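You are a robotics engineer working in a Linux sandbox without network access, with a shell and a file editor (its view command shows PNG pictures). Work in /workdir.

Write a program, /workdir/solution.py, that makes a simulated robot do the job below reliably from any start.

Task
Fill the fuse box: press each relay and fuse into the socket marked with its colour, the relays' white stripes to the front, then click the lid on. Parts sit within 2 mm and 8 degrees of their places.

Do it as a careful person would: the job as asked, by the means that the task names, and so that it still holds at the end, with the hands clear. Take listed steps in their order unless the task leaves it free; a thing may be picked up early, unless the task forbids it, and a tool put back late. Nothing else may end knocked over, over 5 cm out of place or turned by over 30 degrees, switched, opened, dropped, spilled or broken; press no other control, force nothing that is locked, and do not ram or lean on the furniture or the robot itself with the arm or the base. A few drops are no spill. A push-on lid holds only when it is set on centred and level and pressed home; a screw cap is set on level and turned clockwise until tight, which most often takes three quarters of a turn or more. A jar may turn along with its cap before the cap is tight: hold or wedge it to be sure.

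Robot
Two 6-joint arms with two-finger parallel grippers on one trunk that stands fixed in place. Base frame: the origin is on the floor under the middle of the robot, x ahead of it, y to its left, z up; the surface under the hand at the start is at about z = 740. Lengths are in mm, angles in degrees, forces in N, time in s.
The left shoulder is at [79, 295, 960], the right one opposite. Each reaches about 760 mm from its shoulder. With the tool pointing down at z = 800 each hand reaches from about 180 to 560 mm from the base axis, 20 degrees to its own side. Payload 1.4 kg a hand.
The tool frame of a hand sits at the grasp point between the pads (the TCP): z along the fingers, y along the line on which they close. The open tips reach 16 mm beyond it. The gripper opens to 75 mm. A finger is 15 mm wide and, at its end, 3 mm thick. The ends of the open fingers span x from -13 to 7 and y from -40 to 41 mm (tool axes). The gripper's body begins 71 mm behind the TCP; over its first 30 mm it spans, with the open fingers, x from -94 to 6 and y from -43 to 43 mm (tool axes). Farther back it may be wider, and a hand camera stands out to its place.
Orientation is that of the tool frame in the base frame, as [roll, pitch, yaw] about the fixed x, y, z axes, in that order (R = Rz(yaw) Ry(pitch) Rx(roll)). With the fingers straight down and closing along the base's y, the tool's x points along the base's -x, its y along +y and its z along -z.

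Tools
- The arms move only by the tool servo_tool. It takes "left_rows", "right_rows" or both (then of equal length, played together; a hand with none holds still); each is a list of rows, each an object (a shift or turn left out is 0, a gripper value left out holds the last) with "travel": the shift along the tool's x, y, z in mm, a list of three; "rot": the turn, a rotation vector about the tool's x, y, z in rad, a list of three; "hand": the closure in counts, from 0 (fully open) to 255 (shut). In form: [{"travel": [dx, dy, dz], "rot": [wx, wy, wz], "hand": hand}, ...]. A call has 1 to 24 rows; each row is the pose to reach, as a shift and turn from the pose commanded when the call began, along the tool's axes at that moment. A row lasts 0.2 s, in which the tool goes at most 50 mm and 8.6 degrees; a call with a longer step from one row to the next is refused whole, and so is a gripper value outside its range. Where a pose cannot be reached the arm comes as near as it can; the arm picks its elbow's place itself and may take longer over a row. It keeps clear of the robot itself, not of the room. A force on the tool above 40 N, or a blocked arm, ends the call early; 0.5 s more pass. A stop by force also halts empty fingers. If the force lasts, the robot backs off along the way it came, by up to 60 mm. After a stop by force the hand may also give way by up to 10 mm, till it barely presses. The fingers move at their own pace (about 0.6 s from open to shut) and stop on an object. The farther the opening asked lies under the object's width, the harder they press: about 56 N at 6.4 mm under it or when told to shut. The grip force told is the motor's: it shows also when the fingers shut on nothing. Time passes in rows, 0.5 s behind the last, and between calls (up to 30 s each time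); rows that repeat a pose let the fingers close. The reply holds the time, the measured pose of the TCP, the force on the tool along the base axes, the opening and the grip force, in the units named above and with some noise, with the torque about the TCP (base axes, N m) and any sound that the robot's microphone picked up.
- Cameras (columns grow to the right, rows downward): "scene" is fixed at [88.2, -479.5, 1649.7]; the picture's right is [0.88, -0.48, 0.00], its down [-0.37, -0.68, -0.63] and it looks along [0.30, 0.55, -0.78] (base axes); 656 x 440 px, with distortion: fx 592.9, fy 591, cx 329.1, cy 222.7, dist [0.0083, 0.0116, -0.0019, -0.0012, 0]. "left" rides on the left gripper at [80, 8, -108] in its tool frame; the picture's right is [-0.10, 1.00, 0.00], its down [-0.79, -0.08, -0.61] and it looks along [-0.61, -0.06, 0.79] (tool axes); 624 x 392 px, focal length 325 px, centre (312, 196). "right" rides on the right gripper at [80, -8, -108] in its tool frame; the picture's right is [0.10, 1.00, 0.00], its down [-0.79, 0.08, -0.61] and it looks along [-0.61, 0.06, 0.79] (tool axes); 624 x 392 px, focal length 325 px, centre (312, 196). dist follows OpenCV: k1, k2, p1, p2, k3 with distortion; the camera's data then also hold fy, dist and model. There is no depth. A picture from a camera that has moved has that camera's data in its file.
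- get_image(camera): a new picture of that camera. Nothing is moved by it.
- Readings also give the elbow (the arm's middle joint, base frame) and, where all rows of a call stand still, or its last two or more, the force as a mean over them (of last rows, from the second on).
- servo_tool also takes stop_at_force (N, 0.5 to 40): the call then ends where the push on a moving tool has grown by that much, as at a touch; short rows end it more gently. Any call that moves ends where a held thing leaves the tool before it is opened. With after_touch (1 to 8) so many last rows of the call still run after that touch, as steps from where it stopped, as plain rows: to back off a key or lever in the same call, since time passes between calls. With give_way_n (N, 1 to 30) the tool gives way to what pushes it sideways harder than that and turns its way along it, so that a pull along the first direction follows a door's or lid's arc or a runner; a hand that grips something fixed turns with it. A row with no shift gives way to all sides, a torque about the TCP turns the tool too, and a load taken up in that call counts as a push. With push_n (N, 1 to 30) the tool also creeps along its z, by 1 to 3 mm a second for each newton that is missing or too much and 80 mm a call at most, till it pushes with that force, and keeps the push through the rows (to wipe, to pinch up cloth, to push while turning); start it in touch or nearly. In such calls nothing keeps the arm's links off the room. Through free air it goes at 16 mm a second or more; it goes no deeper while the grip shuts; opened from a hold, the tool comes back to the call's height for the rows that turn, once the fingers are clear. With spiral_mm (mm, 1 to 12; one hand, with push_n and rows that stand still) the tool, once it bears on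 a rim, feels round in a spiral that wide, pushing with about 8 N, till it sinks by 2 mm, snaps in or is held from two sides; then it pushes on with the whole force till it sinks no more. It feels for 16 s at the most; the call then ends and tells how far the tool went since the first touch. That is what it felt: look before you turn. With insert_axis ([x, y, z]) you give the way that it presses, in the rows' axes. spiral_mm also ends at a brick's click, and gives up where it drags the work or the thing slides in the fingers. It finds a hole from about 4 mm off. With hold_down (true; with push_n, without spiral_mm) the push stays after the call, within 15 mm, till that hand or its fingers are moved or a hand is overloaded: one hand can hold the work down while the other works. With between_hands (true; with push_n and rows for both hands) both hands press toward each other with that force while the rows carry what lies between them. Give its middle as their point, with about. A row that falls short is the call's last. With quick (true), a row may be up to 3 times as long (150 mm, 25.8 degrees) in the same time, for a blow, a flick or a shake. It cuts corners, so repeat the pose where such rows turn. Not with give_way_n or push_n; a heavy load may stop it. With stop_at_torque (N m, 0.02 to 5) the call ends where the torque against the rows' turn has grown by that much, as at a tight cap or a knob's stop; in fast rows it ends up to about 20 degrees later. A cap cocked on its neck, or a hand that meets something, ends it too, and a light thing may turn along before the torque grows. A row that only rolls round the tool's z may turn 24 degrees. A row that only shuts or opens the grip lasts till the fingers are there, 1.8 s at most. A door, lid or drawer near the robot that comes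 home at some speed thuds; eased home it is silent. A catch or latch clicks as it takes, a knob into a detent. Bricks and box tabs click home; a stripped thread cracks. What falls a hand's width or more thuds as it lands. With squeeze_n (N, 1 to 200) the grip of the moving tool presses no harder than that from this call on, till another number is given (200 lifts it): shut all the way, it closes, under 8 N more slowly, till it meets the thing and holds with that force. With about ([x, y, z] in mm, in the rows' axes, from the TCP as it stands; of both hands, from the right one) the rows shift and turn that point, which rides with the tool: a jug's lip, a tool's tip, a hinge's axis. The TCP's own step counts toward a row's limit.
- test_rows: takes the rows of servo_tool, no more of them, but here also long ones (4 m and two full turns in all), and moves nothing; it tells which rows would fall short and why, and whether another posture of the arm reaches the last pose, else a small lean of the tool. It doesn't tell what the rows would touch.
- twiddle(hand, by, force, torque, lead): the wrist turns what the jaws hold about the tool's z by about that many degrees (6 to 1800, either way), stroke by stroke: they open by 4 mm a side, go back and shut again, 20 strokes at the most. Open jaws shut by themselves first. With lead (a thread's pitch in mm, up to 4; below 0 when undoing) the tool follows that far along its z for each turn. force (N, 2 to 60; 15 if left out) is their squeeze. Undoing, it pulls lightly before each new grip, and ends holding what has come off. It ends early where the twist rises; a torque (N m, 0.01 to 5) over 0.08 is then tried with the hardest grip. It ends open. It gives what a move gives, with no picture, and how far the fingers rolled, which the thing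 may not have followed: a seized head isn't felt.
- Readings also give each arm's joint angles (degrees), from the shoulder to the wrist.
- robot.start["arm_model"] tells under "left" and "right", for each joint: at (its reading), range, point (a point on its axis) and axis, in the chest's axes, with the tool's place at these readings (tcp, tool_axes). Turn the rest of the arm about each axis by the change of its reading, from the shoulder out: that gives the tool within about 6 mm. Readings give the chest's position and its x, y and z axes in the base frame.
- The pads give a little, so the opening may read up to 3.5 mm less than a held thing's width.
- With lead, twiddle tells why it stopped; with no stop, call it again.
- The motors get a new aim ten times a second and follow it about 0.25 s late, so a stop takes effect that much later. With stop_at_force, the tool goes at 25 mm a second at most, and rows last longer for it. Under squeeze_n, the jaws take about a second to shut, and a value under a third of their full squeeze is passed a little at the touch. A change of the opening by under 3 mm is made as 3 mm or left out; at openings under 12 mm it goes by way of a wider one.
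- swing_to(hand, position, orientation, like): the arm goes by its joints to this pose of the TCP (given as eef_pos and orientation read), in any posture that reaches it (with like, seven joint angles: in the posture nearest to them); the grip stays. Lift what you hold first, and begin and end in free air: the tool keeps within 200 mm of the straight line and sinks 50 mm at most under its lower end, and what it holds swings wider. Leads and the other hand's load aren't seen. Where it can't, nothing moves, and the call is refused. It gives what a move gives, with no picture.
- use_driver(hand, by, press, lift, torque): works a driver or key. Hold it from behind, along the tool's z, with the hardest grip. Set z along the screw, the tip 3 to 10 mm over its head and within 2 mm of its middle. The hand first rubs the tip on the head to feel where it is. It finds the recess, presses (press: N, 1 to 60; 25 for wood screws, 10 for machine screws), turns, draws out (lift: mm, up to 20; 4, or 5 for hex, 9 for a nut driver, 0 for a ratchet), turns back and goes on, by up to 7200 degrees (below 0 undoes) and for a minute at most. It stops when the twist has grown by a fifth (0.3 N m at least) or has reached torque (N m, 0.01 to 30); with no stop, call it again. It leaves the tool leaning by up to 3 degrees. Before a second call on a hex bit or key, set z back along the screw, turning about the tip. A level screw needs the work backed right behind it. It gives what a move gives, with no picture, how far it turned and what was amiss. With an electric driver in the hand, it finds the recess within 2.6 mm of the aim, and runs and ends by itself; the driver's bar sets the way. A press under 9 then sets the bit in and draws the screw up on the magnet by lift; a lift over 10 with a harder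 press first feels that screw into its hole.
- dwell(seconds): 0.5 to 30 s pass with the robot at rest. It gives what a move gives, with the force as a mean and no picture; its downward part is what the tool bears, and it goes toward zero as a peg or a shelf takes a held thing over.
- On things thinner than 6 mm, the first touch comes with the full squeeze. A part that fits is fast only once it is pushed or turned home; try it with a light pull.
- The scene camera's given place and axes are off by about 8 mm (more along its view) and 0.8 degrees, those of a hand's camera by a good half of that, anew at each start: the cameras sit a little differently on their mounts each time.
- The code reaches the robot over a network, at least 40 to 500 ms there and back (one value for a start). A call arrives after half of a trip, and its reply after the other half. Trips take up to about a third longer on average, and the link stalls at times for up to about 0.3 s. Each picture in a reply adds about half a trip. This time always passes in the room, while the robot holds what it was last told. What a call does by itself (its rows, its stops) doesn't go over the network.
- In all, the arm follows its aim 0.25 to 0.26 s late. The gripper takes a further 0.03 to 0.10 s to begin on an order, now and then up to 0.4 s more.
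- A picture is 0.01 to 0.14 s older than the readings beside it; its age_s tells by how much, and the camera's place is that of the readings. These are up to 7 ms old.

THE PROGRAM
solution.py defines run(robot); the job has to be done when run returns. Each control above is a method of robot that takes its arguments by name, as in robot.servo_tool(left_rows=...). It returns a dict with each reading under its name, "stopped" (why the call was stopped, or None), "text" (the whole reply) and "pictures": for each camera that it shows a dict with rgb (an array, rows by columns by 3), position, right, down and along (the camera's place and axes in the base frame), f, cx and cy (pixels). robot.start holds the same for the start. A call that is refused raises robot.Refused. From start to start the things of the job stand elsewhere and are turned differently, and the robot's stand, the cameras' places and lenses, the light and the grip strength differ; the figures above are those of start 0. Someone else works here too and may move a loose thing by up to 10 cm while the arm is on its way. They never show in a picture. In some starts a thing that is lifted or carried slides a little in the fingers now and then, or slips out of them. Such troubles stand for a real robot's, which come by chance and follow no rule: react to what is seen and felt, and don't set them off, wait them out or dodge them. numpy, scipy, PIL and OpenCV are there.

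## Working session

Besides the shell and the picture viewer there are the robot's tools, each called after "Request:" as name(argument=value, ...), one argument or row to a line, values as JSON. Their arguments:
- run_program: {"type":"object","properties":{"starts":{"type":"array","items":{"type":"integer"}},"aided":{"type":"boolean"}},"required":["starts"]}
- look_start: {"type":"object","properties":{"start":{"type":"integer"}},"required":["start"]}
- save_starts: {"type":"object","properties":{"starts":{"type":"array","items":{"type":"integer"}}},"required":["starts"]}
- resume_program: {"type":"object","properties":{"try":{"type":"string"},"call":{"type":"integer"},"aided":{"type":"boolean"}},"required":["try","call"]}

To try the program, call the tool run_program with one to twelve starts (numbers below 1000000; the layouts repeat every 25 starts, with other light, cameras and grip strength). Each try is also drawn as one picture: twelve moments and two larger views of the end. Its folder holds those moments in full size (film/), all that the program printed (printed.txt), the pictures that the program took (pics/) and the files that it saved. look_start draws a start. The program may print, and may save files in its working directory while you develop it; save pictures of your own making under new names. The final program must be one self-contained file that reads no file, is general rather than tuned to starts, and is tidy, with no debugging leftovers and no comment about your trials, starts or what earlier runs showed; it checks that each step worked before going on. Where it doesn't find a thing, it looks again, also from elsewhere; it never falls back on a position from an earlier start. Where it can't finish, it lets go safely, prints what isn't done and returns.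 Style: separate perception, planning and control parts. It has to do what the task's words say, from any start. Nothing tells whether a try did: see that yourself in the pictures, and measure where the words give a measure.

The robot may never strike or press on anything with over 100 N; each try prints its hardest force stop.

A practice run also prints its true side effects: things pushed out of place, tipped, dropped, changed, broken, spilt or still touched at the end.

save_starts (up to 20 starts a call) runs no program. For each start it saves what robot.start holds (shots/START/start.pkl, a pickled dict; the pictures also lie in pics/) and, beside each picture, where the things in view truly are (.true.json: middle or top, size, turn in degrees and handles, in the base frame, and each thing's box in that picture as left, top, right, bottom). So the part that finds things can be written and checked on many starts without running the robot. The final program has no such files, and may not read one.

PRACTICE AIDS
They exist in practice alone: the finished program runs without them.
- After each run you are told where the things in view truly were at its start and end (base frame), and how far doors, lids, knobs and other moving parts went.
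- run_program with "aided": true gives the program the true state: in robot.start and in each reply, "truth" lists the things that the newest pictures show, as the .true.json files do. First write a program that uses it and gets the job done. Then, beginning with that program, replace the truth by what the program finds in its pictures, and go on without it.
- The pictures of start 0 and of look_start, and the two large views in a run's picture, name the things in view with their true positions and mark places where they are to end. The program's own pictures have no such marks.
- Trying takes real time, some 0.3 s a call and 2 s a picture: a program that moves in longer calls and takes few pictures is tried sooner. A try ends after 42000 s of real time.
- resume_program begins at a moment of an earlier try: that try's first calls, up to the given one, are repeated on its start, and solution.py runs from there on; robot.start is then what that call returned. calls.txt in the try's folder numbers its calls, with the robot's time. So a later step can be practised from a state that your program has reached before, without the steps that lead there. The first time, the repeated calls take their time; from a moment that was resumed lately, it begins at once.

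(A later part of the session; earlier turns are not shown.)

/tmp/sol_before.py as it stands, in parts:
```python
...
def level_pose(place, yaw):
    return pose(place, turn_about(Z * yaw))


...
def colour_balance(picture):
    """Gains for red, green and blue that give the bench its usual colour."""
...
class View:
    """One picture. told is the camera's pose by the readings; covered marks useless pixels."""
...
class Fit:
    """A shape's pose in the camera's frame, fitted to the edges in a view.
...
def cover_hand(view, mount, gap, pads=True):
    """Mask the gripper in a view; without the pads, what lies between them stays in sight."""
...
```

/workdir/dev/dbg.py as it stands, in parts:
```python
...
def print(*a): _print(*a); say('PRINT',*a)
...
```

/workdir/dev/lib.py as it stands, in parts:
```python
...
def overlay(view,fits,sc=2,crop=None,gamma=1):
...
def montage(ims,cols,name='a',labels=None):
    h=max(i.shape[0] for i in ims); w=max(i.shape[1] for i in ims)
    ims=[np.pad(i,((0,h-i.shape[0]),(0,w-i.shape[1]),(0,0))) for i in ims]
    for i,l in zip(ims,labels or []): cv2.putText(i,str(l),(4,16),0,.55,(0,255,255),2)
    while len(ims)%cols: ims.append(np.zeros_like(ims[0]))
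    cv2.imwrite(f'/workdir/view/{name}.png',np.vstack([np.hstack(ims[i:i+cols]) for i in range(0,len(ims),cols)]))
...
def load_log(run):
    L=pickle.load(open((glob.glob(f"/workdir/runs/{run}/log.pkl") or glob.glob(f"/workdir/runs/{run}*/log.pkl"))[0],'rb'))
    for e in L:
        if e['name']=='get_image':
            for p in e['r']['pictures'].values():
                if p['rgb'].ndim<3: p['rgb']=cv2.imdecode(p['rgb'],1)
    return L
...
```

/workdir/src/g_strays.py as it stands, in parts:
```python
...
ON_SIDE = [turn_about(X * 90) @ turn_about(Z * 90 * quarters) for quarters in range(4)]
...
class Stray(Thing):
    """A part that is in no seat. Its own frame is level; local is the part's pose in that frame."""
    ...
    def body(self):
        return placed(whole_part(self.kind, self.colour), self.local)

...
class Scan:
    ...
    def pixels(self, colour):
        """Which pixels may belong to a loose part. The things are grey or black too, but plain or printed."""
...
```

```bash
cd /workdir && cat src/c_vision.py src/d_camera.py
```

```text
# ======================================================================================
# Perception: finding a shape in a picture and fitting its pose
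# ======================================================================================

def colour_balance(picture):
    """Gains for red, green and blue that give the bench its usual colour."""
    rgb, gains = picture["rgb"][::2, ::2].reshape(-1, 3).astype(float), np.ones(3)
    for _ in range(3):
        red, green, blue = (rgb * gains).T
        wood = (red > 1.07 * green) & (green > 1.12 * blue) & (red < 2.3 * blue) & (red > 60)
        if wood.mean() > 0.02:
            gains = np.array(PAINT["wood"]) / np.median(rgb[wood], axis=0)
    return gains


class View:
    """One picture. told is the camera's pose by the readings; covered marks useless pixels."""

    def __init__(self, picture, balance):
        self.rgb = np.minimum(picture["rgb"] * balance, 255 * balance.min()).astype(np.float32)
        self.focal = np.array([picture["f"], picture.get("fy", picture["f"])])
        self.centre = np.array([picture["cx"], picture["cy"]]) - 0.5
        self.distortion = np.array(picture.get("dist", np.zeros(5)), float)
        axes = np.array([picture["right"], picture["down"], picture["along"]]).T
        self.told = pose(picture["position"], Rotation.from_matrix(axes).as_matrix())
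        self.covered = np.zeros(self.rgb.shape[:2], np.uint8)

    def pixels(self, points):
        """Where points given in the camera's frame show."""
        flat = points[..., :2] / np.maximum(points[..., 2:], 1e-3)
        if self.distortion.any():
            k1, k2, p1, p2, k3 = self.distortion
            x, y = np.clip(flat[..., 0], -2, 2), np.clip(flat[..., 1], -2, 2)
            r2 = x * x + y * y
            gain = 1 + r2 * (k1 + r2 * (k2 + r2 * k3))
            flat = np.stack([x * gain + 2 * p1 * x * y + p2 * (r2 + 2 * x * x),
                             y * gain + 2 * p2 * x * y + p1 * (r2 + 2 * y * y)], -1)
        return np.clip(flat * self.focal + self.centre, -5000, 5000)

    def colours(self, pixels, image=None):
        """The picture's values at a two-dimensional array of pixels."""
        image = self.rgb if image is None else image
        return cv2.remap(image, pixels.astype(np.float32), None, cv2.INTER_CUBIC, borderMode=cv2.BORDER_REPLICATE)

    def usable(self, pixels):
        rows, columns = self.covered.shape
        u, v = np.round(pixels[..., 0]).astype(int), np.round(pixels[..., 1]).astype(int)
        inside = (u >= 3) & (u < columns - 3) & (v >= 3) & (v < rows - 3)
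        return inside & (self.covered[np.clip(v, 0, rows - 1), np.clip(u, 0, columns - 1)] == 0)

    def cover(self, points, margin=3):
        """Mark the hull of points in the camera's frame as useless."""
        hull = cv2.convexHull(np.round(self.pixels(points)).astype(np.int32))
        cv2.fillConvexPoly(self.covered, hull, 1)
        cv2.polylines(self.covered, [hull], True, 1, 2 * margin + 1)


class EdgePoints:
    """Points along the edges of a shape that show in a view."""
    SPACING = 3.0

    def __init__(self, view, pieces, seen):
        eye = inverse(seen)[:3, 3]
        rows = []
        for owner, piece in enumerate(pieces):
            for ends, out, radius, contrast, weight in piece.lines(eye) if piece.weight else ():
                length = np.linalg.norm(np.diff(view.pixels(apply(seen, ends)), axis=0))
                if length < 4:
                    continue
                count = int(min((length - 4) / self.SPACING + 1, 60))
                share = (2 + (length - 4) * (np.arange(count) + 0.5) / count) / length
                points = ends[0] + share[:, None] * (ends[1] - ends[0])
                along = unit(ends[1] - ends[0])
                across = unit(np.cross(along, ends[0] - eye))
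                across *= np.sign(across @ out)
                rest = np.r_[across, along, contrast, weight, owner]
                rows.append(np.c_[points + radius * across, np.tile(rest, (count, 1))])
        table = np.vstack(rows) if rows else np.zeros((0, 14))
        in_camera = apply(seen, table[:, :3])
        keep = view.usable(view.pixels(in_camera)) & (in_camera[:, 2] > 20)
        for owner, piece in enumerate(pieces):
            if isinstance(piece, Block):
                keep &= ~piece.hides(eye, table[:, :3], 1.0) | (table[:, 13] == owner) | self.rests_on(piece, table)
        table = table[keep]
        self.points, self.across, self.along = table[:, :3], table[:, 3:6], table[:, 6:9]
        self.contrast, self.weight, self.owner = table[:, 9:12], table[:, 12], table[:, 13].astype(int)

    @staticmethod
    def rests_on(block, table):
        return apply(inverse(block.pose), table[:, :3])[:, 2] > block.half[2] - 0.7

    def normals(self, view, seen):
        """Each point's pixel and the outward direction there."""
        at = view.pixels(apply(seen, self.points))
        normal = unit(view.pixels(apply(seen, self.points + 0.1 * self.along)) - at)[:, ::-1] * (1, -1)
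        outward = view.pixels(apply(seen, self.points + 0.1 * self.across)) - at
        return at, normal * np.sign((outward * normal).sum(1))[:, None]

    def search(self, view, seen, reach):
        """For each point: the nearby edge in the picture, its normal, and how clear it is."""
        at, normal = self.normals(view, seen)
        tangent = normal[:, ::-1] * (1, -1)
        steps = np.arange(-2 * reach - 4, 2 * reach + 5) / 2
        line = at[:, None] + steps[None, :, None] * normal[:, None]
        profile = sum(view.colours(line + side * tangent[:, None]) for side in (-1.5, -0.5, 0.5, 1.5)) / 4
        slope = (profile[:, :-4] + profile[:, 1:-3] - profile[:, 3:-1] - profile[:, 4:]) / 3
        steps = steps[2:-2]
        directed = self.contrast.any(1)[:, None]
        response = np.where(directed, np.einsum("nsc,nc->ns", slope, self.contrast), np.linalg.norm(slope, axis=2))
        middle = response[:, 1:-1]
        peak = (middle >= response[:, :-2]) & (middle > response[:, 2:]) & (middle > 0)
        merit = peak * np.sqrt(np.maximum(middle, 0)) * np.exp(-0.5 * (steps[1:-1] / (0.8 * reach)) ** 2)
        best, each = merit.argmax(1) + 1, np.arange(len(at))
        before, top, after = (response[each, best + k] for k in (-1, 0, 1))
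        offset = steps[best] + 0.25 * (before - after) / np.minimum(before - 2 * top + after, -1e-6)
        clear = np.clip((top - 2.5) / 8, 0, 1) * (merit.max(1) > 0)
        return at + np.clip(offset, -reach - 1, reach + 1)[:, None] * normal, normal, clear


class Fit:
    """A shape's pose in the camera's frame, fitted to the edges in a view.

    freedom is how far the pose may be off the guess along and about the shape's x, y and z.
    support is the share of edge points that were found, count how many that is; strain is the squared
    distance from the guess in units of freedom.
    """

    def __init__(self, view, pieces, guess, freedom, reaches=(7, 5, 3, 2, 2), start=np.eye(4)):
        self.seen, self.support, self.count, self.strain = guess @ start, 0.0, 0, 0.0
        stiffness = np.diag(1 / np.array(freedom, float) ** 2)
        for reach in reaches:
            self.edges = EdgePoints(view, pieces, self.seen)
            if len(self.edges.points) < 6:
                self.support, self.count = 0.0, 0
                return
            targets, normals, clear = self.edges.search(view, self.seen, reach)
            for tolerance in (reach, reach / 2, reach / 3.5):
                errors = self.step(view, targets, normals, clear, tolerance, guess, stiffness)
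            self.found = (np.abs(errors) < 0.9) & (clear > 0.15)
            self.support, self.count = self.found.mean(), int(self.found.sum())
        off = inverse(guess) @ self.seen
        self.strain = np.sum((np.r_[off[:3, 3], turn_vector(off)] / freedom) ** 2)

    def step(self, view, targets, normals, clear, tolerance, guess, stiffness):
        """One step of robust least squares; gives the errors that are left, in pixels."""
        points = self.edges.points
        in_camera = apply(self.seen, points)
        errors = ((targets - view.pixels(in_camera)) * normals).sum(1)
        scaled = normals * view.focal / in_camera[:, 2:]
        push = np.c_[scaled, -(scaled * in_camera[:, :2]).sum(1) / in_camera[:, 2]] @ self.seen[:3, :3]
        jacobian = np.c_[push, np.cross(points, push) * np.pi / 180]
        weights = self.edges.weight * clear / (1 + (errors / tolerance) ** 2) ** 2
        off = inverse(guess) @ self.seen
        information = jacobian.T @ (jacobian * weights[:, None]) + stiffness
        pull = jacobian.T @ (errors * weights) - stiffness @ np.r_[off[:3, 3], turn_vector(off)]
        change = np.linalg.solve(information, pull)
        self.seen = self.seen @ pose(change[:3], turn_about(change[3:]))
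        return errors - jacobian @ change


def likely_poses(view, pieces, guess, span, turns=((0, 0, 0),), count=4):
    """The poses, shifted by up to span along the shape's axes, at which most of its edges meet contrast."""
    smooth = cv2.GaussianBlur(view.rgb, (0, 0), 1.5)
    slopes = [cv2.Sobel(smooth, cv2.CV_32F, 1 - k, k, scale=1 / 8) for k in (0, 1)]
    peaks = []
    for turn in turns:
        seen = guess @ pose(turn=turn_about(turn))
        edges = EdgePoints(view, pieces, seen)
        if len(edges.points) < 6:
            continue
        some = slice(None, None, len(edges.points) // 150 + 1)
        step = max(3.5 * np.median(apply(seen, edges.points)[:, 2]) / view.focal[0], max(span) / 12)
        grid = np.stack(np.meshgrid(*(np.arange(-(s // step), s // step + 1) * step for s in span), indexing="ij"), -1)
        pixels = view.pixels(apply(seen, edges.points[some]) + (grid.reshape(-1, 1, 3) @ guess[:3, :3].T))
        normal, contrast = edges.normals(view, seen)[1][some], edges.contrast[some]
        slope = -sum(view.colours(pixels, slopes[k]) * normal[:, k:k + 1] for k in (0, 1))
        response = np.where(contrast.any(1), (slope * contrast).sum(2), np.linalg.norm(slope, axis=2))
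        scores = np.sqrt(np.clip(response, 0, 16)).mean(1).reshape(grid.shape[:3])
        for at in map(tuple, np.argwhere(scores == maximum_filter(scores, 3))):
            peaks.append((scores[at], guess @ pose(grid[at], turn_about(turn))))
    return [place for _, place in sorted(peaks, key=lambda peak: -peak[0])[:count]]


def best_of(fits):
    return max(fits, key=lambda fit: fit.count * fit.support ** 2, default=None)


def align(view, pieces, guess, span, freedom, enough=0.88):
    """Fit a shape at a guess; where that fails, at the likeliest poses around it."""
    fit = Fit(view, pieces, guess, freedom)
    if fit.support >= enough:
        return fit
    starts = likely_poses(view, pieces, guess, span)
    return best_of([fit] + [Fit(view, pieces, start, freedom) for start in starts])


def tint(rgb):
    """A colour without its brightness."""
    rgb = np.asarray(rgb, np.float32) + 4
    return rgb / rgb.sum(-1, keepdims=True)


def shades(image):
    """How much like wood, how grey and how bright each pixel is; shadows change only the last."""
    near = [np.exp(-((tint(image) - tint(PAINT[name])) ** 2).sum(-1) / 0.065 ** 2) for name in ("wood", "white")]
    return 100 * np.dstack([*near, 0.6 * np.log(image.max(2) + 20.0)]).astype(np.float32)


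def draw_flat(pieces, eye, half, cell):
    """A shape on the bench as it shows from the eye on the level plane through its origin."""
    fine = 3
    size = (2 * np.array(half) + 1) * fine
    canvas = np.full((*size, 3), PAINT["wood"], np.uint8)
    order = sorted(pieces, key=lambda piece: (piece.pose[2, 3] + piece.half[2] > 1,
                                              isinstance(piece, Mark), -np.linalg.norm(piece.pose[:3, 3] - eye)))
    for piece in order:
        for outline, paint in piece.faces(eye):
            flat = eye[:2] + (outline[:, :2] - eye[:2]) * (eye[2] / (eye[2] - outline[:, 2:]))
            corners = (flat / cell * fine + (size - 1) / 2)[:, ::-1]
            cv2.fillConvexPoly(canvas, np.round(corners * 16).astype(np.int32), paint.tolist(), shift=4)
    return cv2.resize(shades(canvas), None, fx=1 / fine, fy=1 / fine, interpolation=cv2.INTER_AREA)


def likeness(image, valid, template):
    """Correlation of a template with the valid part of an image, lowered where little is valid."""
    def slide(picture, kernel):
        return cv2.matchTemplate(np.ascontiguousarray(picture), np.ascontiguousarray(kernel), cv2.TM_CCORR)

    ones = np.ones(template.shape[:2], np.float32)
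    template = template - template.mean((0, 1))
    image = (image - image[valid > 0].mean(0)) * valid[..., None]
    count = slide(valid, ones) + 1e-3
    cross, image_spread = slide(image, template), slide((image ** 2).sum(2), ones)
    template_spread = slide(valid, (template ** 2).sum(2))
    for channel in range(image.shape[2]):
        image_sum, template_sum = slide(image[..., channel], ones), slide(valid, template[..., channel])
        cross -= image_sum * template_sum / count
        image_spread -= image_sum ** 2 / count
        template_spread -= template_sum ** 2 / count
    score = cross / np.sqrt(np.maximum(image_spread, 30 * count) * np.maximum(template_spread, 30 * count))
    return score * np.sqrt(np.minimum(count / (0.6 * ones.size), 1))


def search_bench(view, camera, pieces, guess, span, turns, cell):
    """The likeliest level poses of a shape within span of a guess, tried at some turns; best first."""
    corners = np.vstack([piece.corners() for piece in pieces if isinstance(piece, Block)])
    half = np.ceil((np.abs(corners[:, :2]).max(0) + 14) / cell).astype(int)
    wide = half + int(np.ceil(span / cell))
    grid = np.dstack(np.meshgrid(*(np.arange(-n, n + 1) * cell for n in wide), [0.0], indexing="ij"))
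    distance = np.linalg.norm(camera[:3, 3] - guess[:3, 3])
    smooth = cv2.GaussianBlur(shades(view.rgb), (0, 0), max(0.5 * cell * view.focal[0] / distance, 0.5))
    peaks = []
    for turn in turns:
        frame = guess @ level_pose((0, 0, 0), turn)
        in_camera = apply(inverse(camera) @ frame, grid)
        pixels = view.pixels(in_camera)
        valid = (view.usable(pixels) & (in_camera[..., 2] > 20)).astype(np.float32)
        if valid.sum() < 100:
            continue
        template = draw_flat(pieces, apply(inverse(frame), camera[:3, 3]), half, cell)
        scores = likeness(view.colours(pixels, smooth), valid, cv2.GaussianBlur(template, (0, 0), 0.6))
        for at in np.argwhere((scores == cv2.dilate(scores, np.ones((5, 5)))) & (scores > 0.3)):
            peaks.append((scores[tuple(at)], frame @ pose((*((at - wide + half) * cell), 0))))
    return [place for _, place in sorted(peaks, key=lambda peak: -peak[0])]


def locate(view, camera, pieces, guess, span, turns, cell=3.0):
    """The best fit of a level shape near a guess, or None."""
    freedom = (15, 15, 15, 4, 4, 6)
    fit = best_of(Fit(view, pieces, inverse(camera) @ place, freedom, reaches=(12, 9, 7, 5, 3, 2, 2))
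                  for place in search_bench(view, camera, pieces, guess, span, turns, cell)[:6])
    return fit and align(view, pieces, fit.seen, (15, 15, 15), freedom)


# ======================================================================================
# Perception: the hand's own place in its camera
# ======================================================================================

# A finger's outline in the tool frame, y counted outward from its pad: down its back, round the tip, up its far edge.
FINGER_OUTLINE = np.array([(6.1, 20.8, -43.5), (6.0, 7.7, -11.6), (5.8, 3.0, 15.3), (6.5, 0.3, 16.0),
                           (-5.0, 0.1, 16.1), (-18.0, 0.2, 2.1), (-36.5, 1.4, -18.9)])
FINGER_BACKS = [[(6.5, 0, 16), (6, 3, 16), (6, 7.7, -11.6), (6, 0, -11.6)],
                [(6, 0, -11.6), (6, 7.7, -11.6), (6, 25, -52), (6, 25, -66), (6, 0, -66)]]
FINGER_PAD = [(6.5, 0, 16), (-5, 0, 16), (-18, 0, 2), (-65, 1, -50), (6, 0, -66)]
CROSSBAR = [(10, -75, -61), (10, 75, -61), (10, 75, -100), (10, -75, -100)]
TIPS = pose(Z * 16)
WRIST = np.array([-44.0, 0.0, -186.0])
HAND_CORNERS = np.r_[(80, 0, -108) + CORNER_SIGNS * (11, 18, 11), (-44, 0, -86) + CORNER_SIGNS * (50, 43, 15)]


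class Edge:
    """A single edge of an outline."""
    weight = 1.0

    def __init__(self, ends, out):
        self.ends, self.out = ends, out

    def lines(self, eye):
        yield self.ends, self.out, 0.0, ANY_CONTRAST, self.weight


def on_finger(points, sign, gap):
    return (np.array(points, float) + Y * gap / 2) * (1, sign, 1)


def fit_fingers(view, mount, gap):
    """The tool frame as the camera really sees it, found from the outline of the fingers."""
    pieces = []
    for sign in (-1, 1):
        outline = on_finger(FINGER_OUTLINE, sign, gap)
        pieces += [Edge(outline[i:i + 2], out) for i, out in enumerate([sign * Y] * 2 + [X + Z] + [-sign * Y] * 3)]
    return align(view, pieces, inverse(mount), (14, 14, 16), (5, 5, 5, 0.01, 0.01, 0.01), enough=1.1)


def cover_hand(view, mount, gap, pads=True):
    """Mask the gripper in a view; without the pads, what lies between them stays in sight."""
    view.covered[:] = 0
    seen = inverse(mount)
    view.cover(apply(seen, CROSSBAR))
    for sign in (-1, 1):
        for outline in FINGER_BACKS + [FINGER_PAD] * pads:
            view.cover(apply(seen, on_finger(outline, sign, gap)), margin=3 * pads)
```

View /workdir/view/a.png

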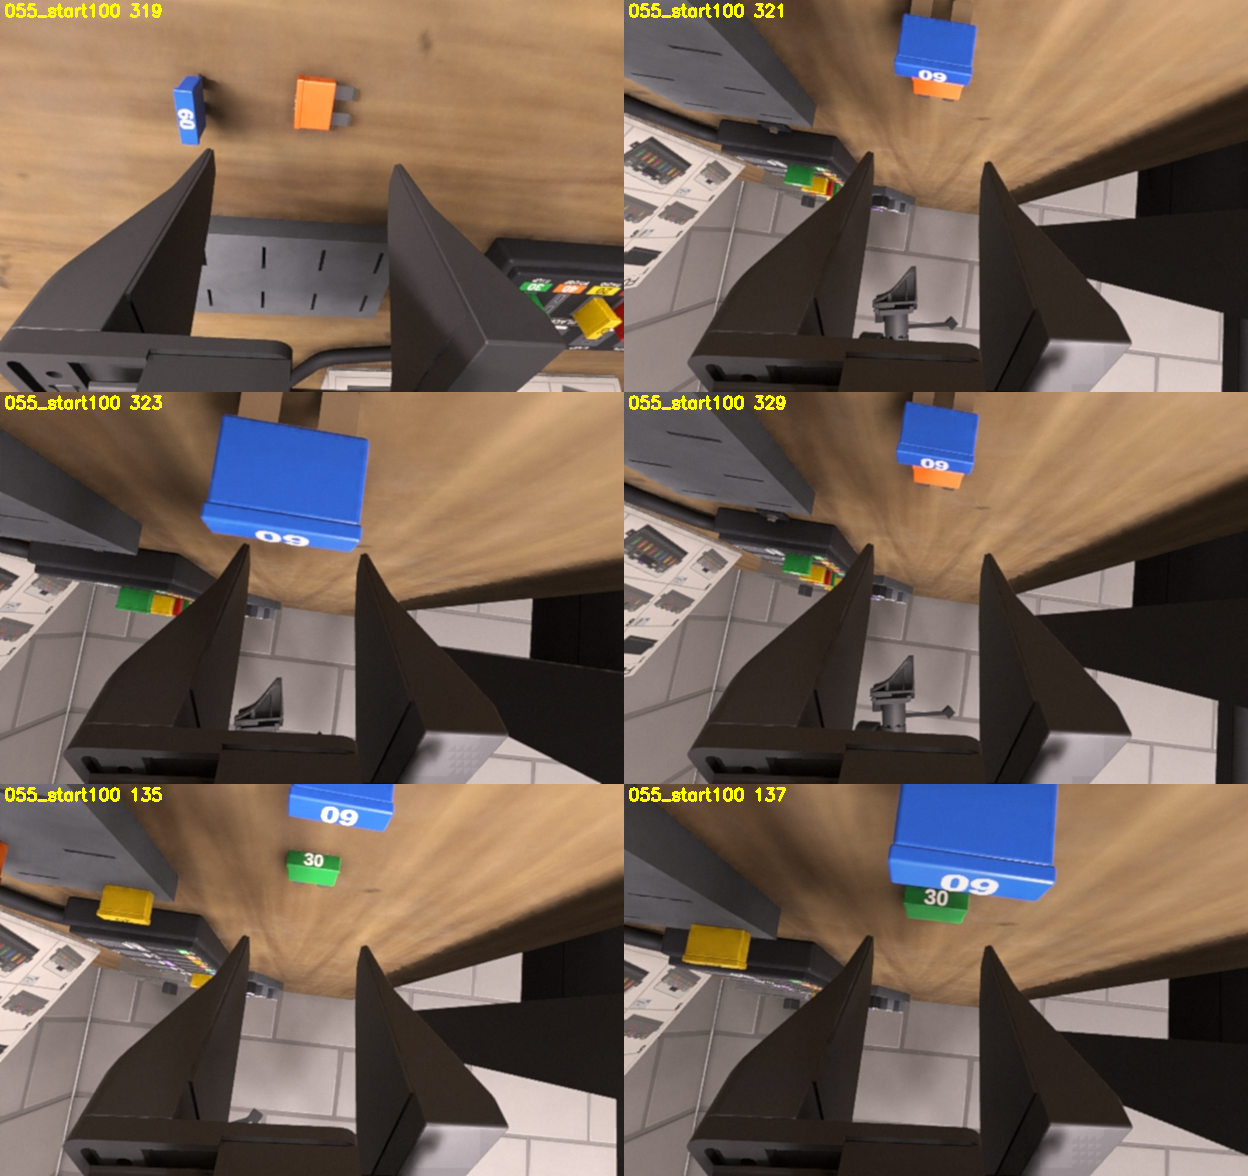

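```bash
cd /workdir && python dev/dig.py 055_start113 | grep -v "truth\|held\|identify" | cut -c1-230 | head -60
```

```text
===== /workdir/runs/055_start113
[12 31s] LAY orange
[29 61s] STRAY orange fuse (array([ 358.05, -101.89,  742.23,    0.  ,    0.  ,   22.4 ]), 'pins', array([-0.38,  0.92, -0.  ])) [([359.0, -88.0, 744.0], -64.0, 90)]
[29 61s] REGRASP ('right', 30.0, 'yaw 112 lean -7', 'leeway 16.5', '->', (array([335.5 , -80.47, 744.5 ]), array([ 0.5 ,  0.87, -0.  ]), 'yaw 60 lean -7'), '9.1')
[44 110s] STRAY orange fuse (array([333.23, -86.16, 739.23,   0.  ,   0.  , -29.44]), 'pins', array([ 0.49,  0.87, -0.  ])) [([337.0, -72.0, 744.0], -117.0, 90)]
[44 110s] REGRASP ('right', 30.0, 'yaw 61 lean 45', 'leeway 6.6', '->', ('fuse place 5 of the fuse holder', 'yaw 113 lean -45'), '21.1')
[48 128s]   see orange fuse right NONE
[48 128s] PRINT Setback: the orange fuse isn't where it was.
[52 137s] STRAY orange fuse (array([ 414.85, -113.22,  739.88,    0.  ,    0.  ,  -31.84]), 'pins', array([ 0.53,  0.85, -0.  ])) [([420.0, -99.0, 744.0], -119.0, 90)]
[52 137s] REGRASP ('right', 30.0, 'yaw 58 lean 15', 'leeway 13.7', '->', (array([370. ,  11. , 744.5]), array([-0.,  1., -0.]), 'yaw 90 lean 15'), '1.1')
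[68 188s] STRAY orange fuse (array([369.08,  -2.44, 743.61,   0.  ,   0.  ,  -0.35]), 'pins', array([ 0.01,  1.  , -0.  ])) [([370.0, 11.0, 744.0], -87.0, 90)]
[68 188s] REGRASP ('right', 30.0, 'yaw 90 lean 45', 'leeway 6.6', '->', ('fuse place 5 of the fuse holder', 'yaw 113 lean -45'), '21.1')
[97 262s]   seat fuse place 5 of the fuse holder (None) orange rise 2.6 False
[151 359s] LAY yellow
[166 385s] STRAY yellow fuse (array([ 335.05,  -64.68,  741.02,   -0.  ,   -0.  , -156.17]), 'pins', array([ 0.4 , -0.91, -0.  ])) [([340.0, -64.0, 744.0], -63.0, 90)]
[166 385s] REGRASP ('right', 30.0, 'yaw -66 lean -0', 'leeway 17.9', '->', (array([359.53, -95.5 , 744.5 ]), array([ 0.87, -0.5 , -0.  ]), 'yaw -30 lean -0'), '18.0')
[181 431s] STRAY yellow fuse (array([ 349.6 ,  -85.57,  728.64,   -0.  ,   -0.  , -120.94]), 'pins', array([ 0.86, -0.51, -0.  ])) [([351.0, -82.0, 744.0], -27.0, 90)]
[181 431s] REGRASP ('right', 30.0, 'yaw -31 lean 45', 'leeway 6.6', '->', ('fuse place 2 of the fuse holder', 'yaw 113 lean -45'), '30.0')
[182 446s] REPLY ["right hand out of reach, approached as far as the arm can: row 12 (row 12: the arm would meet the robot's body; short by 17.0 mm and 0.0 degrees)"]
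[182 446s] PRINT Setback: the right hand was stopped on its way.
[186 453s] STRAY yellow fuse (array([ 349.72,  -85.41,  728.42,   -0.  ,   -0.  , -120.59]), 'pins', array([ 0.86, -0.51, -0.  ])) [([351.0, -82.0, 744.0], -27.0, 90)]
[186 453s] REGRASP ('right', 30.0, 'yaw -31 lean 45', 'leeway 6.6', '->', ('fuse place 2 of the fuse holder', 'yaw 113 lean -45'), '30.0')
[187 467s] REPLY ["right hand out of reach, approached as far as the arm can: row 12 (row 12: the arm would meet the robot's body; short by 18.0 mm and 0.0 degrees)"]
[187 467s] PRINT Setback: the right hand was stopped on its way.
[191 474s] STRAY yellow fuse (array([ 349.68,  -85.66,  728.45,   -0.  ,   -0.  , -120.34]), 'pins', array([ 0.86, -0.51, -0.  ])) [([351.0, -82.0, 744.0], -27.0, 90)]
[191 474s] REGRASP ('right', 30.0, 'yaw -30 lean 45', 'leeway 6.6', '->', ('fuse place 2 of the fuse holder', 'yaw 113 lean -45'), '30.0')
[192 487s] REPLY ["right hand out of reach, approached as far as the arm can: row 12 (row 12: the arm would meet the robot's body; short by 17.0 mm and 0.0 degrees)"]
[192 487s] PRINT Setback: the right hand was stopped on its way.
[196 494s] STRAY yellow fuse (array([ 349.67,  -85.48,  727.65,   -0.  ,   -0.  , -119.21]), 'pins', array([ 0.87, -0.49, -0.  ])) [([351.0, -82.0, 744.0], -27.0, 90)]
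[196 494s] REGRASP ('right', 30.0, 'yaw -29 lean 45', 'leeway 6.6', '->', ('fuse place 2 of the fuse holder', 'yaw 113 lean -45'), '30.0')
[197 507s] REPLY ["right hand out of reach, approached as far as the arm can: row 12 (row 12: the arm would meet the robot's body; short by 19.0 mm and 0.0 degrees)"]
[197 507s] PRINT Setback: the right hand was stopped on its way.
[201 514s] STRAY yellow fuse (array([ 350.12,  -85.47,  726.34,   -0.  ,   -0.  , -120.52]), 'pins', array([ 0.86, -0.51, -0.  ])) [([351.0, -82.0, 744.0], -27.0, 90)]
[201 514s] REGRASP ('right', 30.0, 'yaw -31 lean 45', 'leeway 6.6', '->', ('fuse place 2 of the fuse holder', 'yaw 113 lean -45'), '30.0')
[202 528s] REPLY ["right hand out of reach, approached as far as the arm can: row 12 (row 12: the arm would meet the robot's body; short by 19.0 mm and 0.0 degrees)"]
[202 528s] PRINT Setback: the right hand was stopped on its way.
[202 528s] LAY blue
[217 555s] STRAY blue fuse (array([ 339.77, -451.63,  742.13,    0.  ,    0.  ,   22.64]), 'pins', array([-0.38,  0.92, -0.  ])) [([346.0, -437.0, 744.0], -64.0, 90)]
[217 555s] REGRASP ('right', 30.0, 'yaw -67 lean -22', 'leeway 13.3', '->', (array([379.53,  -5.5 , 744.5 ]), array([ 0.87, -0.5 , -0.  ]), 'yaw 150 lean -22'), '12.9')
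[237 616s] STRAY blue fuse (array([ 365.42,    3.64,  744.71,   -0.  ,   -0.  , -117.2 ]), 'pins', array([ 0.89, -0.46, -0.  ])) [([381.0, 4.0, 744.0], 153.0, 90)]
[237 616s] REGRASP ('right', 30.0, 'yaw -27 lean 45', 'leeway 6.6', '->', ('fuse place 2 of the fuse holder', 'yaw 114 lean -45'), '30.0')
[239 638s] REPLY ["right hand out of reach, approached as far as the arm can: row 16 (row 16: the arm would meet the robot's body; short by 15.0 mm and 0.0 degrees)"]
[239 638s] PRINT Setback: the right hand was stopped on its way.
[244 649s] STRAY blue fuse (array([ 365.07,    3.79,  743.97,   -0.  ,   -0.  , -117.  ]), 'pins', array([ 0.89, -0.45, -0.  ])) [([381.0, 4.0, 744.0], 153.0, 90)]
[244 649s] REGRASP ('right', 30.0, 'yaw -27 lean 45', 'leeway 6.6', '->', ('fuse place 2 of the fuse holder', 'yaw 114 lean -45'), '30.0')
[246 669s] REPLY ["right hand out of reach, approached as far as the arm can: row 16 (row 16: the arm would meet the robot's body; short by 15.0 mm and 0.0 degrees)"]
[246 669s] PRINT Setback: the right hand was stopped on its way.
[251 680s] STRAY blue fuse (array([ 365.23,    3.34,  743.86,   -0.  ,   -0.  , -117.13]), 'pins', array([ 0.89, -0.46, -0.  ])) [([381.0, 4.0, 744.0], 153.0, 90)]
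[251 680s] REGRASP ('right', 30.0, 'yaw -27 lean 45', 'leeway 6.6', '->', ('fuse place 2 of the fuse holder', 'yaw 114 lean -45'), '30.0')
[253 700s] REPLY ["right hand out of reach, approached as far as the arm can: row 16 (row 16: the arm would meet the robot's body; short by 15.0 mm and 0.0 degrees)"]
[253 700s] PRINT Setback: the right hand was stopped on its way.
[258 711s] STRAY blue fuse (array([ 365.16,    3.72,  743.8 ,   -0.  ,   -0.  , -117.14]), 'pins', array([ 0.89, -0.46, -0.  ])) [([381.0, 4.0, 744.0], 153.0, 90)]
[258 711s] REGRASP ('right', 30.0, 'yaw -27 lean 45', 'leeway 6.6', '->', ('fuse place 2 of the fuse holder', 'yaw 114 lean -45'), '30.0')
[260 731s] REPLY ["right hand out of reach, approached as far as the arm can: row 16 (row 16: the arm would meet the robot's body; short by 14.0 mm and 0.0 degrees)"]
[260 731s] PRINT Setback: the right hand was stopped on its way.
[265 742s] STRAY blue fuse (array([ 365.19,    3.75,  743.75,   -0.  ,   -0.  , -116.69]), 'pins', array([ 0.89, -0.45, -0.  ])) [([381.0, 4.0, 744.0], 153.0, 90)]
[265 742s] REGRASP ('right', 30.0, 'yaw -27 lean 45', 'leeway 6.6', '->', ('fuse place 2 of the fuse holder', 'yaw 114 lean -45'), '30.0')
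[267 761s] REPLY ["right hand out of reach, approached as far as the arm can: row 16 (row 16: the arm would meet the robot's body; short by 15.0 mm and 0.0 degrees)"]
[267 761s] PRINT Setback: the right hand was stopped on its way.
[286 793s] LAY red
```

```bash
cd /workdir && python dev/dig.py 055_start104 | grep -v "truth\|held\|identify" | cut -c1-230 | head -90
```

```text
===== /workdir/runs/055_start104
[3 7s] FOUND fuse box ['grey', 'black', 'purple', 'black', 'grey', None, 'yellow', 'blue', 'green', 'red', 'yellow', 'orange', 'green']
[15 40s] FOUND fuse holder ['yellow', 'yellow', 'green', 'green', None, 'orange', 'red', 'blue']
[21 52s] STRAY orange fuse (array([596.81, -67.63, 742.1 ,   0.  ,   0.  ,  57.2 ]), 'pins', array([-0.84,  0.54, -0.  ])) [([589.0, -62.0, 744.0], -55.0, 90)]
[21 52s] REGRASP None
[21 52s] DRAG right yaw -0 lean 32 [-67.61 -18.12   0.  ]
[34 87s] STRAY orange fuse (array([541.71, -88.54, 741.86,   0.  ,   0.  ,  56.51]), 'pins', array([-0.83,  0.55, -0.  ])) [([534.0, -82.0, 744.0], -32.0, 90)]
[34 87s] REGRASP ('right', 30.0, 'yaw -33 lean 15', 'leeway 13.7', '->', (array([335.5 ,  90.47, 744.5 ]), array([ 0.5 , -0.87, -0.  ]), 'yaw 120 lean 15'), '7.0')
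[43 122s] REPLY ['right hand out of reach, approached as far as the arm can: row 3 (row 3: joint 4 at its end (1 is at the shoulder); short by 18.0 mm and 1.0 degrees)']
[43 122s] PRINT Setback: the right hand was stopped on its way.
[51 140s] STRAY orange fuse (array([ 438.95, -242.01,  741.14,    0.  ,    0.  ,   54.92]), 'pins', array([-0.82,  0.57, -0.  ])) [([434.0, -233.0, 744.0], -34.0, 90)]
[51 140s] REGRASP ('right', 30.0, 'yaw -35 lean 15', 'leeway 13.7', '->', (array([335.5 ,  90.47, 744.5 ]), array([ 0.5 , -0.87, -0.  ]), 'yaw 120 lean 15'), '3.0')
[68 200s] STRAY orange fuse (array([ 336.5 ,   95.36,  739.36,   -0.  ,   -0.  , -150.22]), 'pins', array([ 0.5 , -0.87, -0.  ])) [([326.0, 88.0, 744.0], 121.0, 90)]
[68 200s] REGRASP ('left', 30.0, 'yaw -60 lean 45', 'leeway 6.6', '->', ('fuse place 4 of the fuse box', 'yaw 88 lean -45'), '25.0')
[72 219s]   see orange fuse left [ 323.39  110.29  752.4    -0.     -0.   -150.63] sup 0.60 36 sag [ 0.14 -3.2 ]
[74 222s]   see orange fuse left [ 314.97  126.94  756.35   -0.     -0.   -150.04] sup 0.60 31 sag [ 0.96 -2.68]
[74 222s] PRINT Setback: the orange fuse has moved.
[78 232s] STRAY orange fuse (array([ 336.55,   95.08,  738.86,   -0.  ,   -0.  , -149.97]), 'pins', array([ 0.5 , -0.87, -0.  ])) [([326.0, 88.0, 744.0], 121.0, 90)]
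[78 232s] REGRASP ('left', 30.0, 'yaw -60 lean 45', 'leeway 6.6', '->', ('fuse place 4 of the fuse box', 'yaw 88 lean -45'), '25.0')
[82 252s]   see orange fuse left [ 326.78  106.54  748.58   -0.     -0.   -150.64] sup 0.65 36 sag [ 0.47 -2.87]
[84 255s]   see orange fuse left [ 316.86  125.14  754.67   -0.     -0.   -150.09] sup 0.60 33 sag [ 1.13 -2.51]
[84 255s] PRINT Setback: the orange fuse has moved.
[88 264s] STRAY orange fuse (array([ 336.76,   95.22,  738.53,   -0.  ,   -0.  , -150.11]), 'pins', array([ 0.5 , -0.87, -0.  ])) [([326.0, 88.0, 744.0], 121.0, 90)]
[88 264s] REGRASP ('left', 30.0, 'yaw -60 lean 45', 'leeway 6.6', '->', ('fuse place 4 of the fuse box', 'yaw 88 lean -45'), '25.1')
[92 283s]   see orange fuse left [ 329.17  103.99  748.05   -0.     -0.   -151.13] sup 0.64 36 sag [ 0.59 -3.21]
[94 287s]   see orange fuse left [ 317.51  124.03  756.11   -0.     -0.   -150.99] sup 0.61 34 sag [ 0.77 -3.01]
[94 287s] PRINT Setback: the orange fuse has moved.
[94 287s] LAY orange
[106 315s] LAY yellow
[121 346s] STRAY yellow fuse (array([ 461.34, -269.93,  739.24,    0.  ,    0.  ,   29.5 ]), 'pins', array([-0.49,  0.87, -0.  ])) [([458.0, -258.0, 744.0], -59.0, 90)]
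[121 346s] REGRASP ('right', 30.0, 'yaw -60 lean 30', 'leeway 6.8', '->', (array([375.5 ,  90.47, 744.5 ]), array([ 0.5 , -0.87, -0.  ]), 'yaw 120 lean 30'), '14.7')
[123 368s]   see yellow fuse right [ 464.14 -261.56  738.69   -0.     -0.     30.61] sup 0.62 59 sag [ 0.46 -0.37]
[138 406s] STRAY yellow fuse (array([ 371.8 ,  135.47,  740.28,   -0.  ,   -0.  , -150.14]), 'pins', array([ 0.5 , -0.87, -0.  ])) [([371.0, 94.0, 745.0], 120.0, 77)]
[138 406s] REGRASP ('left', 30.0, 'yaw -60 lean -0', 'leeway 17.9', '->', (array([379.53, 155.5 , 744.5 ]), array([ 0.87,  0.5 , -0.  ]), 'yaw 30 lean -0'), '13.5')
[140 435s]   see yellow fuse left [ 374.6   130.87  735.26   -0.     -0.   -150.57] sup 0.64 44 sag [ 0.23 -3.75]
[144 441s] PRINT Setback: the yellow fuse has moved.
[148 450s] STRAY yellow fuse (array([ 372.02,  135.38,  737.73,   -0.  ,   -0.  , -149.74]), 'pins', array([ 0.5 , -0.86, -0.  ])) [([372.0, 93.0, 744.0], 123.0, 90)]
[148 450s] REGRASP ('left', 30.0, 'yaw -60 lean 15', 'leeway 13.7', '->', (array([375.5 ,  90.47, 744.5 ]), array([ 0.5 , -0.87, -0.  ]), 'yaw -60 lean 15'), '9.5')
[163 501s] STRAY yellow fuse (array([ 372.51,  101.97,  746.66,   -0.  ,   -0.  , -148.98]), 'pins', array([ 0.52, -0.86, -0.  ])) [([377.0, 95.0, 744.0], -11.0, 90)]
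[163 501s] REGRASP ('left', 30.0, 'yaw -59 lean 45', 'leeway 6.6', '->', ('fuse place 4 of the fuse box', 'yaw 88 lean -45'), '29.5')
[178 546s] FELT [-0.   -0.   -1.01  0.    0.    0.  ]
[209 607s] LAY blue
[225 642s] STRAY blue fuse (array([ 439.11, -279.49,  739.86,    0.  ,    0.  ,   28.35]), 'pins', array([-0.47,  0.88, -0.  ])) [([436.0, -268.0, 744.0], -60.0, 90)]
[225 642s] REGRASP ('right', 30.0, 'yaw 118 lean -7', 'leeway 16.5', '->', (array([ 450. , -219. ,  744.5]), array([-0.,  1., -0.]), 'yaw 90 lean -7'), '-6.6')
[240 697s] STRAY blue fuse (array([ 448.28, -231.94,  740.18,    0.  ,    0.  ,   -0.21]), 'pins', array([ 0.,  1., -0.])) [([448.0, -221.0, 744.0], -89.0, 90)]
[240 697s] REGRASP ('right', 30.0, 'yaw 90 lean 45', 'leeway 6.6', '->', ('fuse place 8 of the fuse holder', 'yaw -61 lean -45'), '5.4')
[258 758s]   seat fuse place 8 of the fuse holder (None) blue rise 2.2 False
[281 807s]   took [ 1.46  0.11  2.87 -0.12 -0.07 -0.02] gap 8.0
[291 827s] REPLY ['stopped in row 4 (left hand): the force on the tool passed its limit at 41 N (the readings are from after the stop); the commanded pose is now the measured one']
[292 829s]   pressed False [(285, 1.4), (287, 6.0), (289, 27.8), (290, 29.6), (291, 12.6), (292, 15.2)]
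[302 847s] LAY green
[318 882s] STRAY green fuse (array([ 458.87, -269.35,  738.83,    0.  ,    0.  ,   28.31]), 'pins', array([-0.47,  0.88, -0.  ])) [([456.0, -260.0, 744.0], -60.0, 90)]
[318 882s] REGRASP ('right', 30.0, 'yaw 118 lean -7', 'leeway 16.5', '->', (array([ 430. , -239. ,  744.5]), array([-0.,  1., -0.]), 'yaw 90 lean -7'), '-6.8')
[333 933s] STRAY green fuse (array([ 429.12, -249.74,  737.62,    0.  ,    0.  ,   -0.66]), 'pins', array([ 0.01,  1.  , -0.  ])) [([428.0, -240.0, 744.0], -89.0, 90)]
[333 933s] REGRASP ('right', 30.0, 'yaw 89 lean 45', 'leeway 6.6', '->', ('fuse place 8 of the fuse holder', 'yaw -61 lean -45'), '5.2')
[351 993s]   seat fuse place 8 of the fuse holder (None) green rise 0.4 False
[428 1154s]   took [ 0.27 -0.53  4.24  0.1   0.09 -0.17] gap 7.7
[438 1171s]   seat fuse place 5 of the fuse box (red) red rise 8.1 False
[478 1245s]   seat fuse place 5 of the fuse holder (None) yellow rise 0.4 False
[515 1325s] STRAY orange fuse (array([ 329.35,   90.47,  739.1 ,   -0.  ,   -0.  , -153.06]), 'pins', array([ 0.45, -0.89, -0.  ])) [([319.0, 84.0, 744.0], 118.0, 90)]
[515 1325s] REGRASP ('left', 30.0, 'yaw -63 lean -7', 'leeway 16.5', '->', (array([375.5 , 159.53, 744.5 ]), array([ 0.5 ,  0.87, -0.  ]), 'yaw 60 lean -7'), '-6.0')
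[522 1354s]   took None gap 45.8
[522 1354s] PRINT Setback: the fingers missed the orange fuse.
[523 1358s] PRINT Not done: relay place 1 of the fuse box isn't filled; relay place 2 of the fuse box isn't filled; relay place 3 of the fuse box isn't filled; relay place 4 of the fuse box isn't filled; relay place 5 of the fuse 
[523 1358s] END cpu 355 pictures 170
entries [1, 3, 1, 3, 1, 1, 1, 1, 1, 1, 2, 1]
```

```bash
cd /workdir/dev && cat > t137.py <<'EOF'
"""overlay of logged stray sightings"""
from lib import *
ims=[];labs=[]
for a in sys.argv[1:]:
    run,colour,ns=a.split(':'); L={e['n']:e for e in load_log(run)}; S=None
    for n in map(int,ns.split(',')):
        e=L[n]; p=list(e['r']['pictures'].values())[0]; m=[m for m in e['marks'] if m['what']=='sight'][0]
        v=View(p,np.ones(3)); cover_hand(v,m['mount'],m['gap'])
        st=Stray(Fuse,colour,ON_SIDE[0],np.eye(4)); f=None
        if m['seen'] is not None:
            f=Fit(v,st.body(),m['seen'],(1,1,1,.1,.1,.1),(2,)); c=v.pixels(m['seen'][:3,3]).astype(int)
        else: c=np.array([312,100])
        c=np.clip(c,(70,50),(554,342))
        ims.append(overlay(v,[f],sc=3,crop=(c[0]-70,c[1]-50,c[0]+70,c[1]+50))); labs.append(f'{run[-3:]} {n}')
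montage(ims,3,'a',labs)
EOF
python t137.py 055_start104:orange:70,72,74,80,82,84 055_start113:orange:46,48 055_start104:yellow:165
```

```text
(no output)
```

View /workdir/view/a.png

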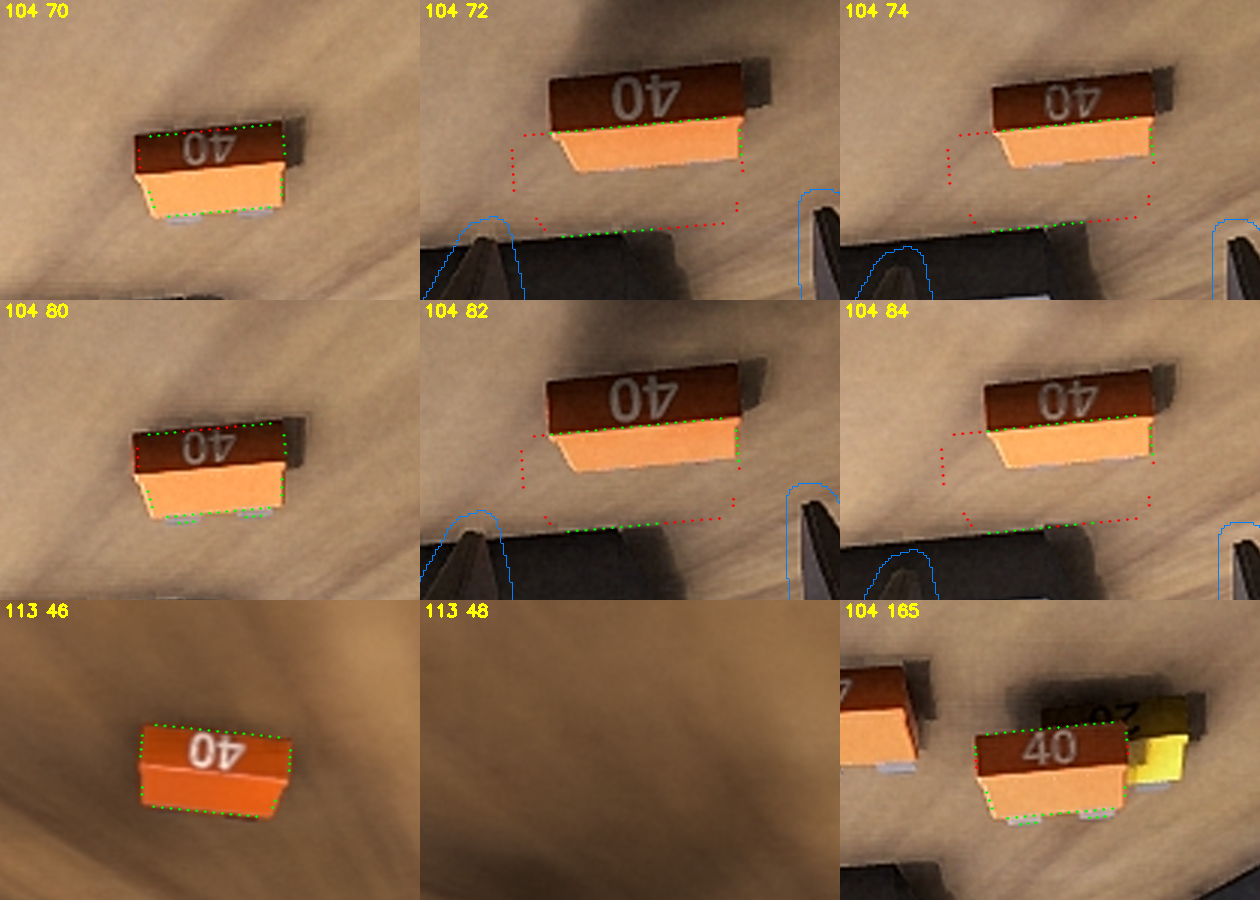

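```bash
cd /workdir/dev && cat ../src/e_colours.py && cat > t138.py <<'EOF'
"""collect logged stray sightings -> /tmp/sights.pkl"""
from lib import *
import re
out=[]
for d in sorted(sum((glob.glob(f'/workdir/runs/{a}_*') for a in sys.argv[1:]),[])):
    if not os.path.exists(d+'/log.pkl'): continue
    run=d.split('/')[-1]; L=None; st=None
    for l in open(d+'/trace.txt'):
        m=re.match(r'\[(\d+) \d+s\] STRAY (\w+) (\w+) \(array\(\[(.*?)\]\), .pins., array\(\[(.*?)\]',l)
        if m:
            p=[float(x) for x in m[4].split(',')]; pins=np.array([float(x) for x in m[5].split(',')]); place=level_pose(p[:3],p[5]); kind=Fuse if m[3]=='fuse' else Relay
            st=(m[3],m[2],place,pins,int(m[1])); continue
        m=re.match(r'\[(\d+) \d+s\] +see (\w+) (fuse|relay) (left|right)',l)
        if m and st and st[1]==m[2]:
            L=L or {e['n']:e for e in load_log(run)}
            e=L[int(m[1])]; k=[k for k in e['marks'] if k['what']=='sight'][0]; side=m[4]
            first=next(x for x in L.values() if x['name']=='get_image' and side in x['r']['pictures'])
            tr=[t for t in e['r'].get('truth') or [] if t['name']==f'{st[1]} {st[0]}']
            tr=min(tr,key=lambda t:np.linalg.norm(np.array(t['centre'])-st[2][:3,3]),default=None)
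            out.append(dict(run=run,n=int(m[1]),st=st,pic=e['r']['pictures'][side],bal=colour_balance(first['r']['pictures'][side]),truth=tr,**k))
    print(run,len(out),flush=True)
pickle.dump(out,open('/tmp/sights.pkl','wb'))
EOF
python t138.py 040 046 050 051 053 055 | tail -1
```

```text
# ======================================================================================
# Perception: colours
# ======================================================================================

HUES = {"red": 0, "orange": 22, "yellow": 51, "green": 131, "blue": 216, "purple": 268}
WOOD_HUE = 36


def patch(view, seen, middle, size):
    """The colours on a rectangle or in a box of a shape; None where much of it is out of sight."""
    grid = np.stack(np.meshgrid(*(np.linspace(-s / 2, s / 2, 15 if s else 1) for s in size)), -1).reshape(-1, 3)
    pixels = view.pixels(apply(seen, grid + middle))
    usable = view.usable(pixels)
    return np.maximum(view.colours(pixels[None])[0][usable], 0) if usable.mean() > 0.8 else None


def purity(colours):
    return np.ptp(colours, axis=-1) / (colours.max(-1) + 40)


def hue(colours):
    red, green, blue = np.moveaxis(colours, -1, 0)
    return np.degrees(np.arctan2(np.sqrt(3) * (green - blue), 2 * red - green - blue))


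def hue_gap(colours, name):
    return np.abs((hue(colours) - HUES.get(name, WOOD_HUE) + 180) % 360 - 180)


def vivid(colours):
    """A patch's colour where lettering and glare wash it out least."""
    return np.median(colours[np.argsort(-purity(colours))[:len(colours) // 5]], axis=0)


def brightness(colours):
    return colours @ (0.3, 0.59, 0.11)


def name_colour(kind, colours, middle_grey=0.0):
    """Which of a kind's colours a lettered patch has; a brightness between them tells grey from black."""
    colour = vivid(colours)
    name = min((name for name in kind.colours if name in HUES), key=lambda name: hue_gap(colour, name))
    if kind is Relay and (purity(colour) < 0.21 or hue_gap(colour, name) > 35):
        return "grey" if np.percentile(brightness(colours), 10) > middle_grey else "black"
    return name


def label_colour(view, seen, kind, y):
    """The colour that the box's label asks for at the socket at y."""
    middle = LABEL_X[kind], y, 0
    if kind is Relay:
        label = patch(view, seen, middle, (7, 36, 0))
        plate = patch(view, seen, (SOCKETS[kind][0][0], y, 0), (26, 26, 0))
        return None if label is None or plate is None else name_colour(kind, label, 0.86 * np.median(plate))
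    label, number = patch(view, seen, middle, (5, 20, 0)), patch(view, seen, middle, (5, 10, 0))
    if label is None or number is None:
        return None
    name = name_colour(kind, label)
    # In bright light orange pales to yellow, but its number is white where yellow's is black.
    return "orange" if name == "yellow" and number.mean() > 0.98 * label.mean() else name


def part_colour(view, seen, kind, holder_grey):
    """The colour of an upright part: a relay's by its top, a fuse's by its shaded front.

    Gives None where the place doesn't show, and an empty name where no part stands there.
    """
    face = patch(view, seen, *(((0, 0, kind.height), (24, 24, 0)) if kind is Relay else ((-14.2, 0, 9), (0, 5, 14))))
    if face is None:
        return None
    colour = name_colour(kind, face, 0.92 * holder_grey)
    outline = Fit(view, kind.pieces(colour), seen, (1, 1, 0.5, 1, 1, 2), reaches=(3, 2)).support
    there = outline > 0.58 if kind is Relay else outline > 0.3 and np.median(purity(face)) > 0.2
    return colour if there else ""


def top_brightness(view, seen, pieces):
    """How bright the top of a shape's first block is, where the others don't hide it."""
    lines = [np.linspace(-half + 4, half - 4, 21) for half in pieces[0].half[:2]]
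    grid = np.stack(np.meshgrid(*lines, 0), -1).reshape(-1, 3)
    for piece in pieces[1:]:
        if isinstance(piece, Block):
            grid = grid[~piece.hides(inverse(seen)[:3, 3], grid, 1.0)]
    pixels = view.pixels(apply(seen, grid))
    values = brightness(view.colours(pixels[None])[0])[view.usable(pixels)]
    return np.percentile(values, 65) if len(values) > 30 else None


055_start120 778
```

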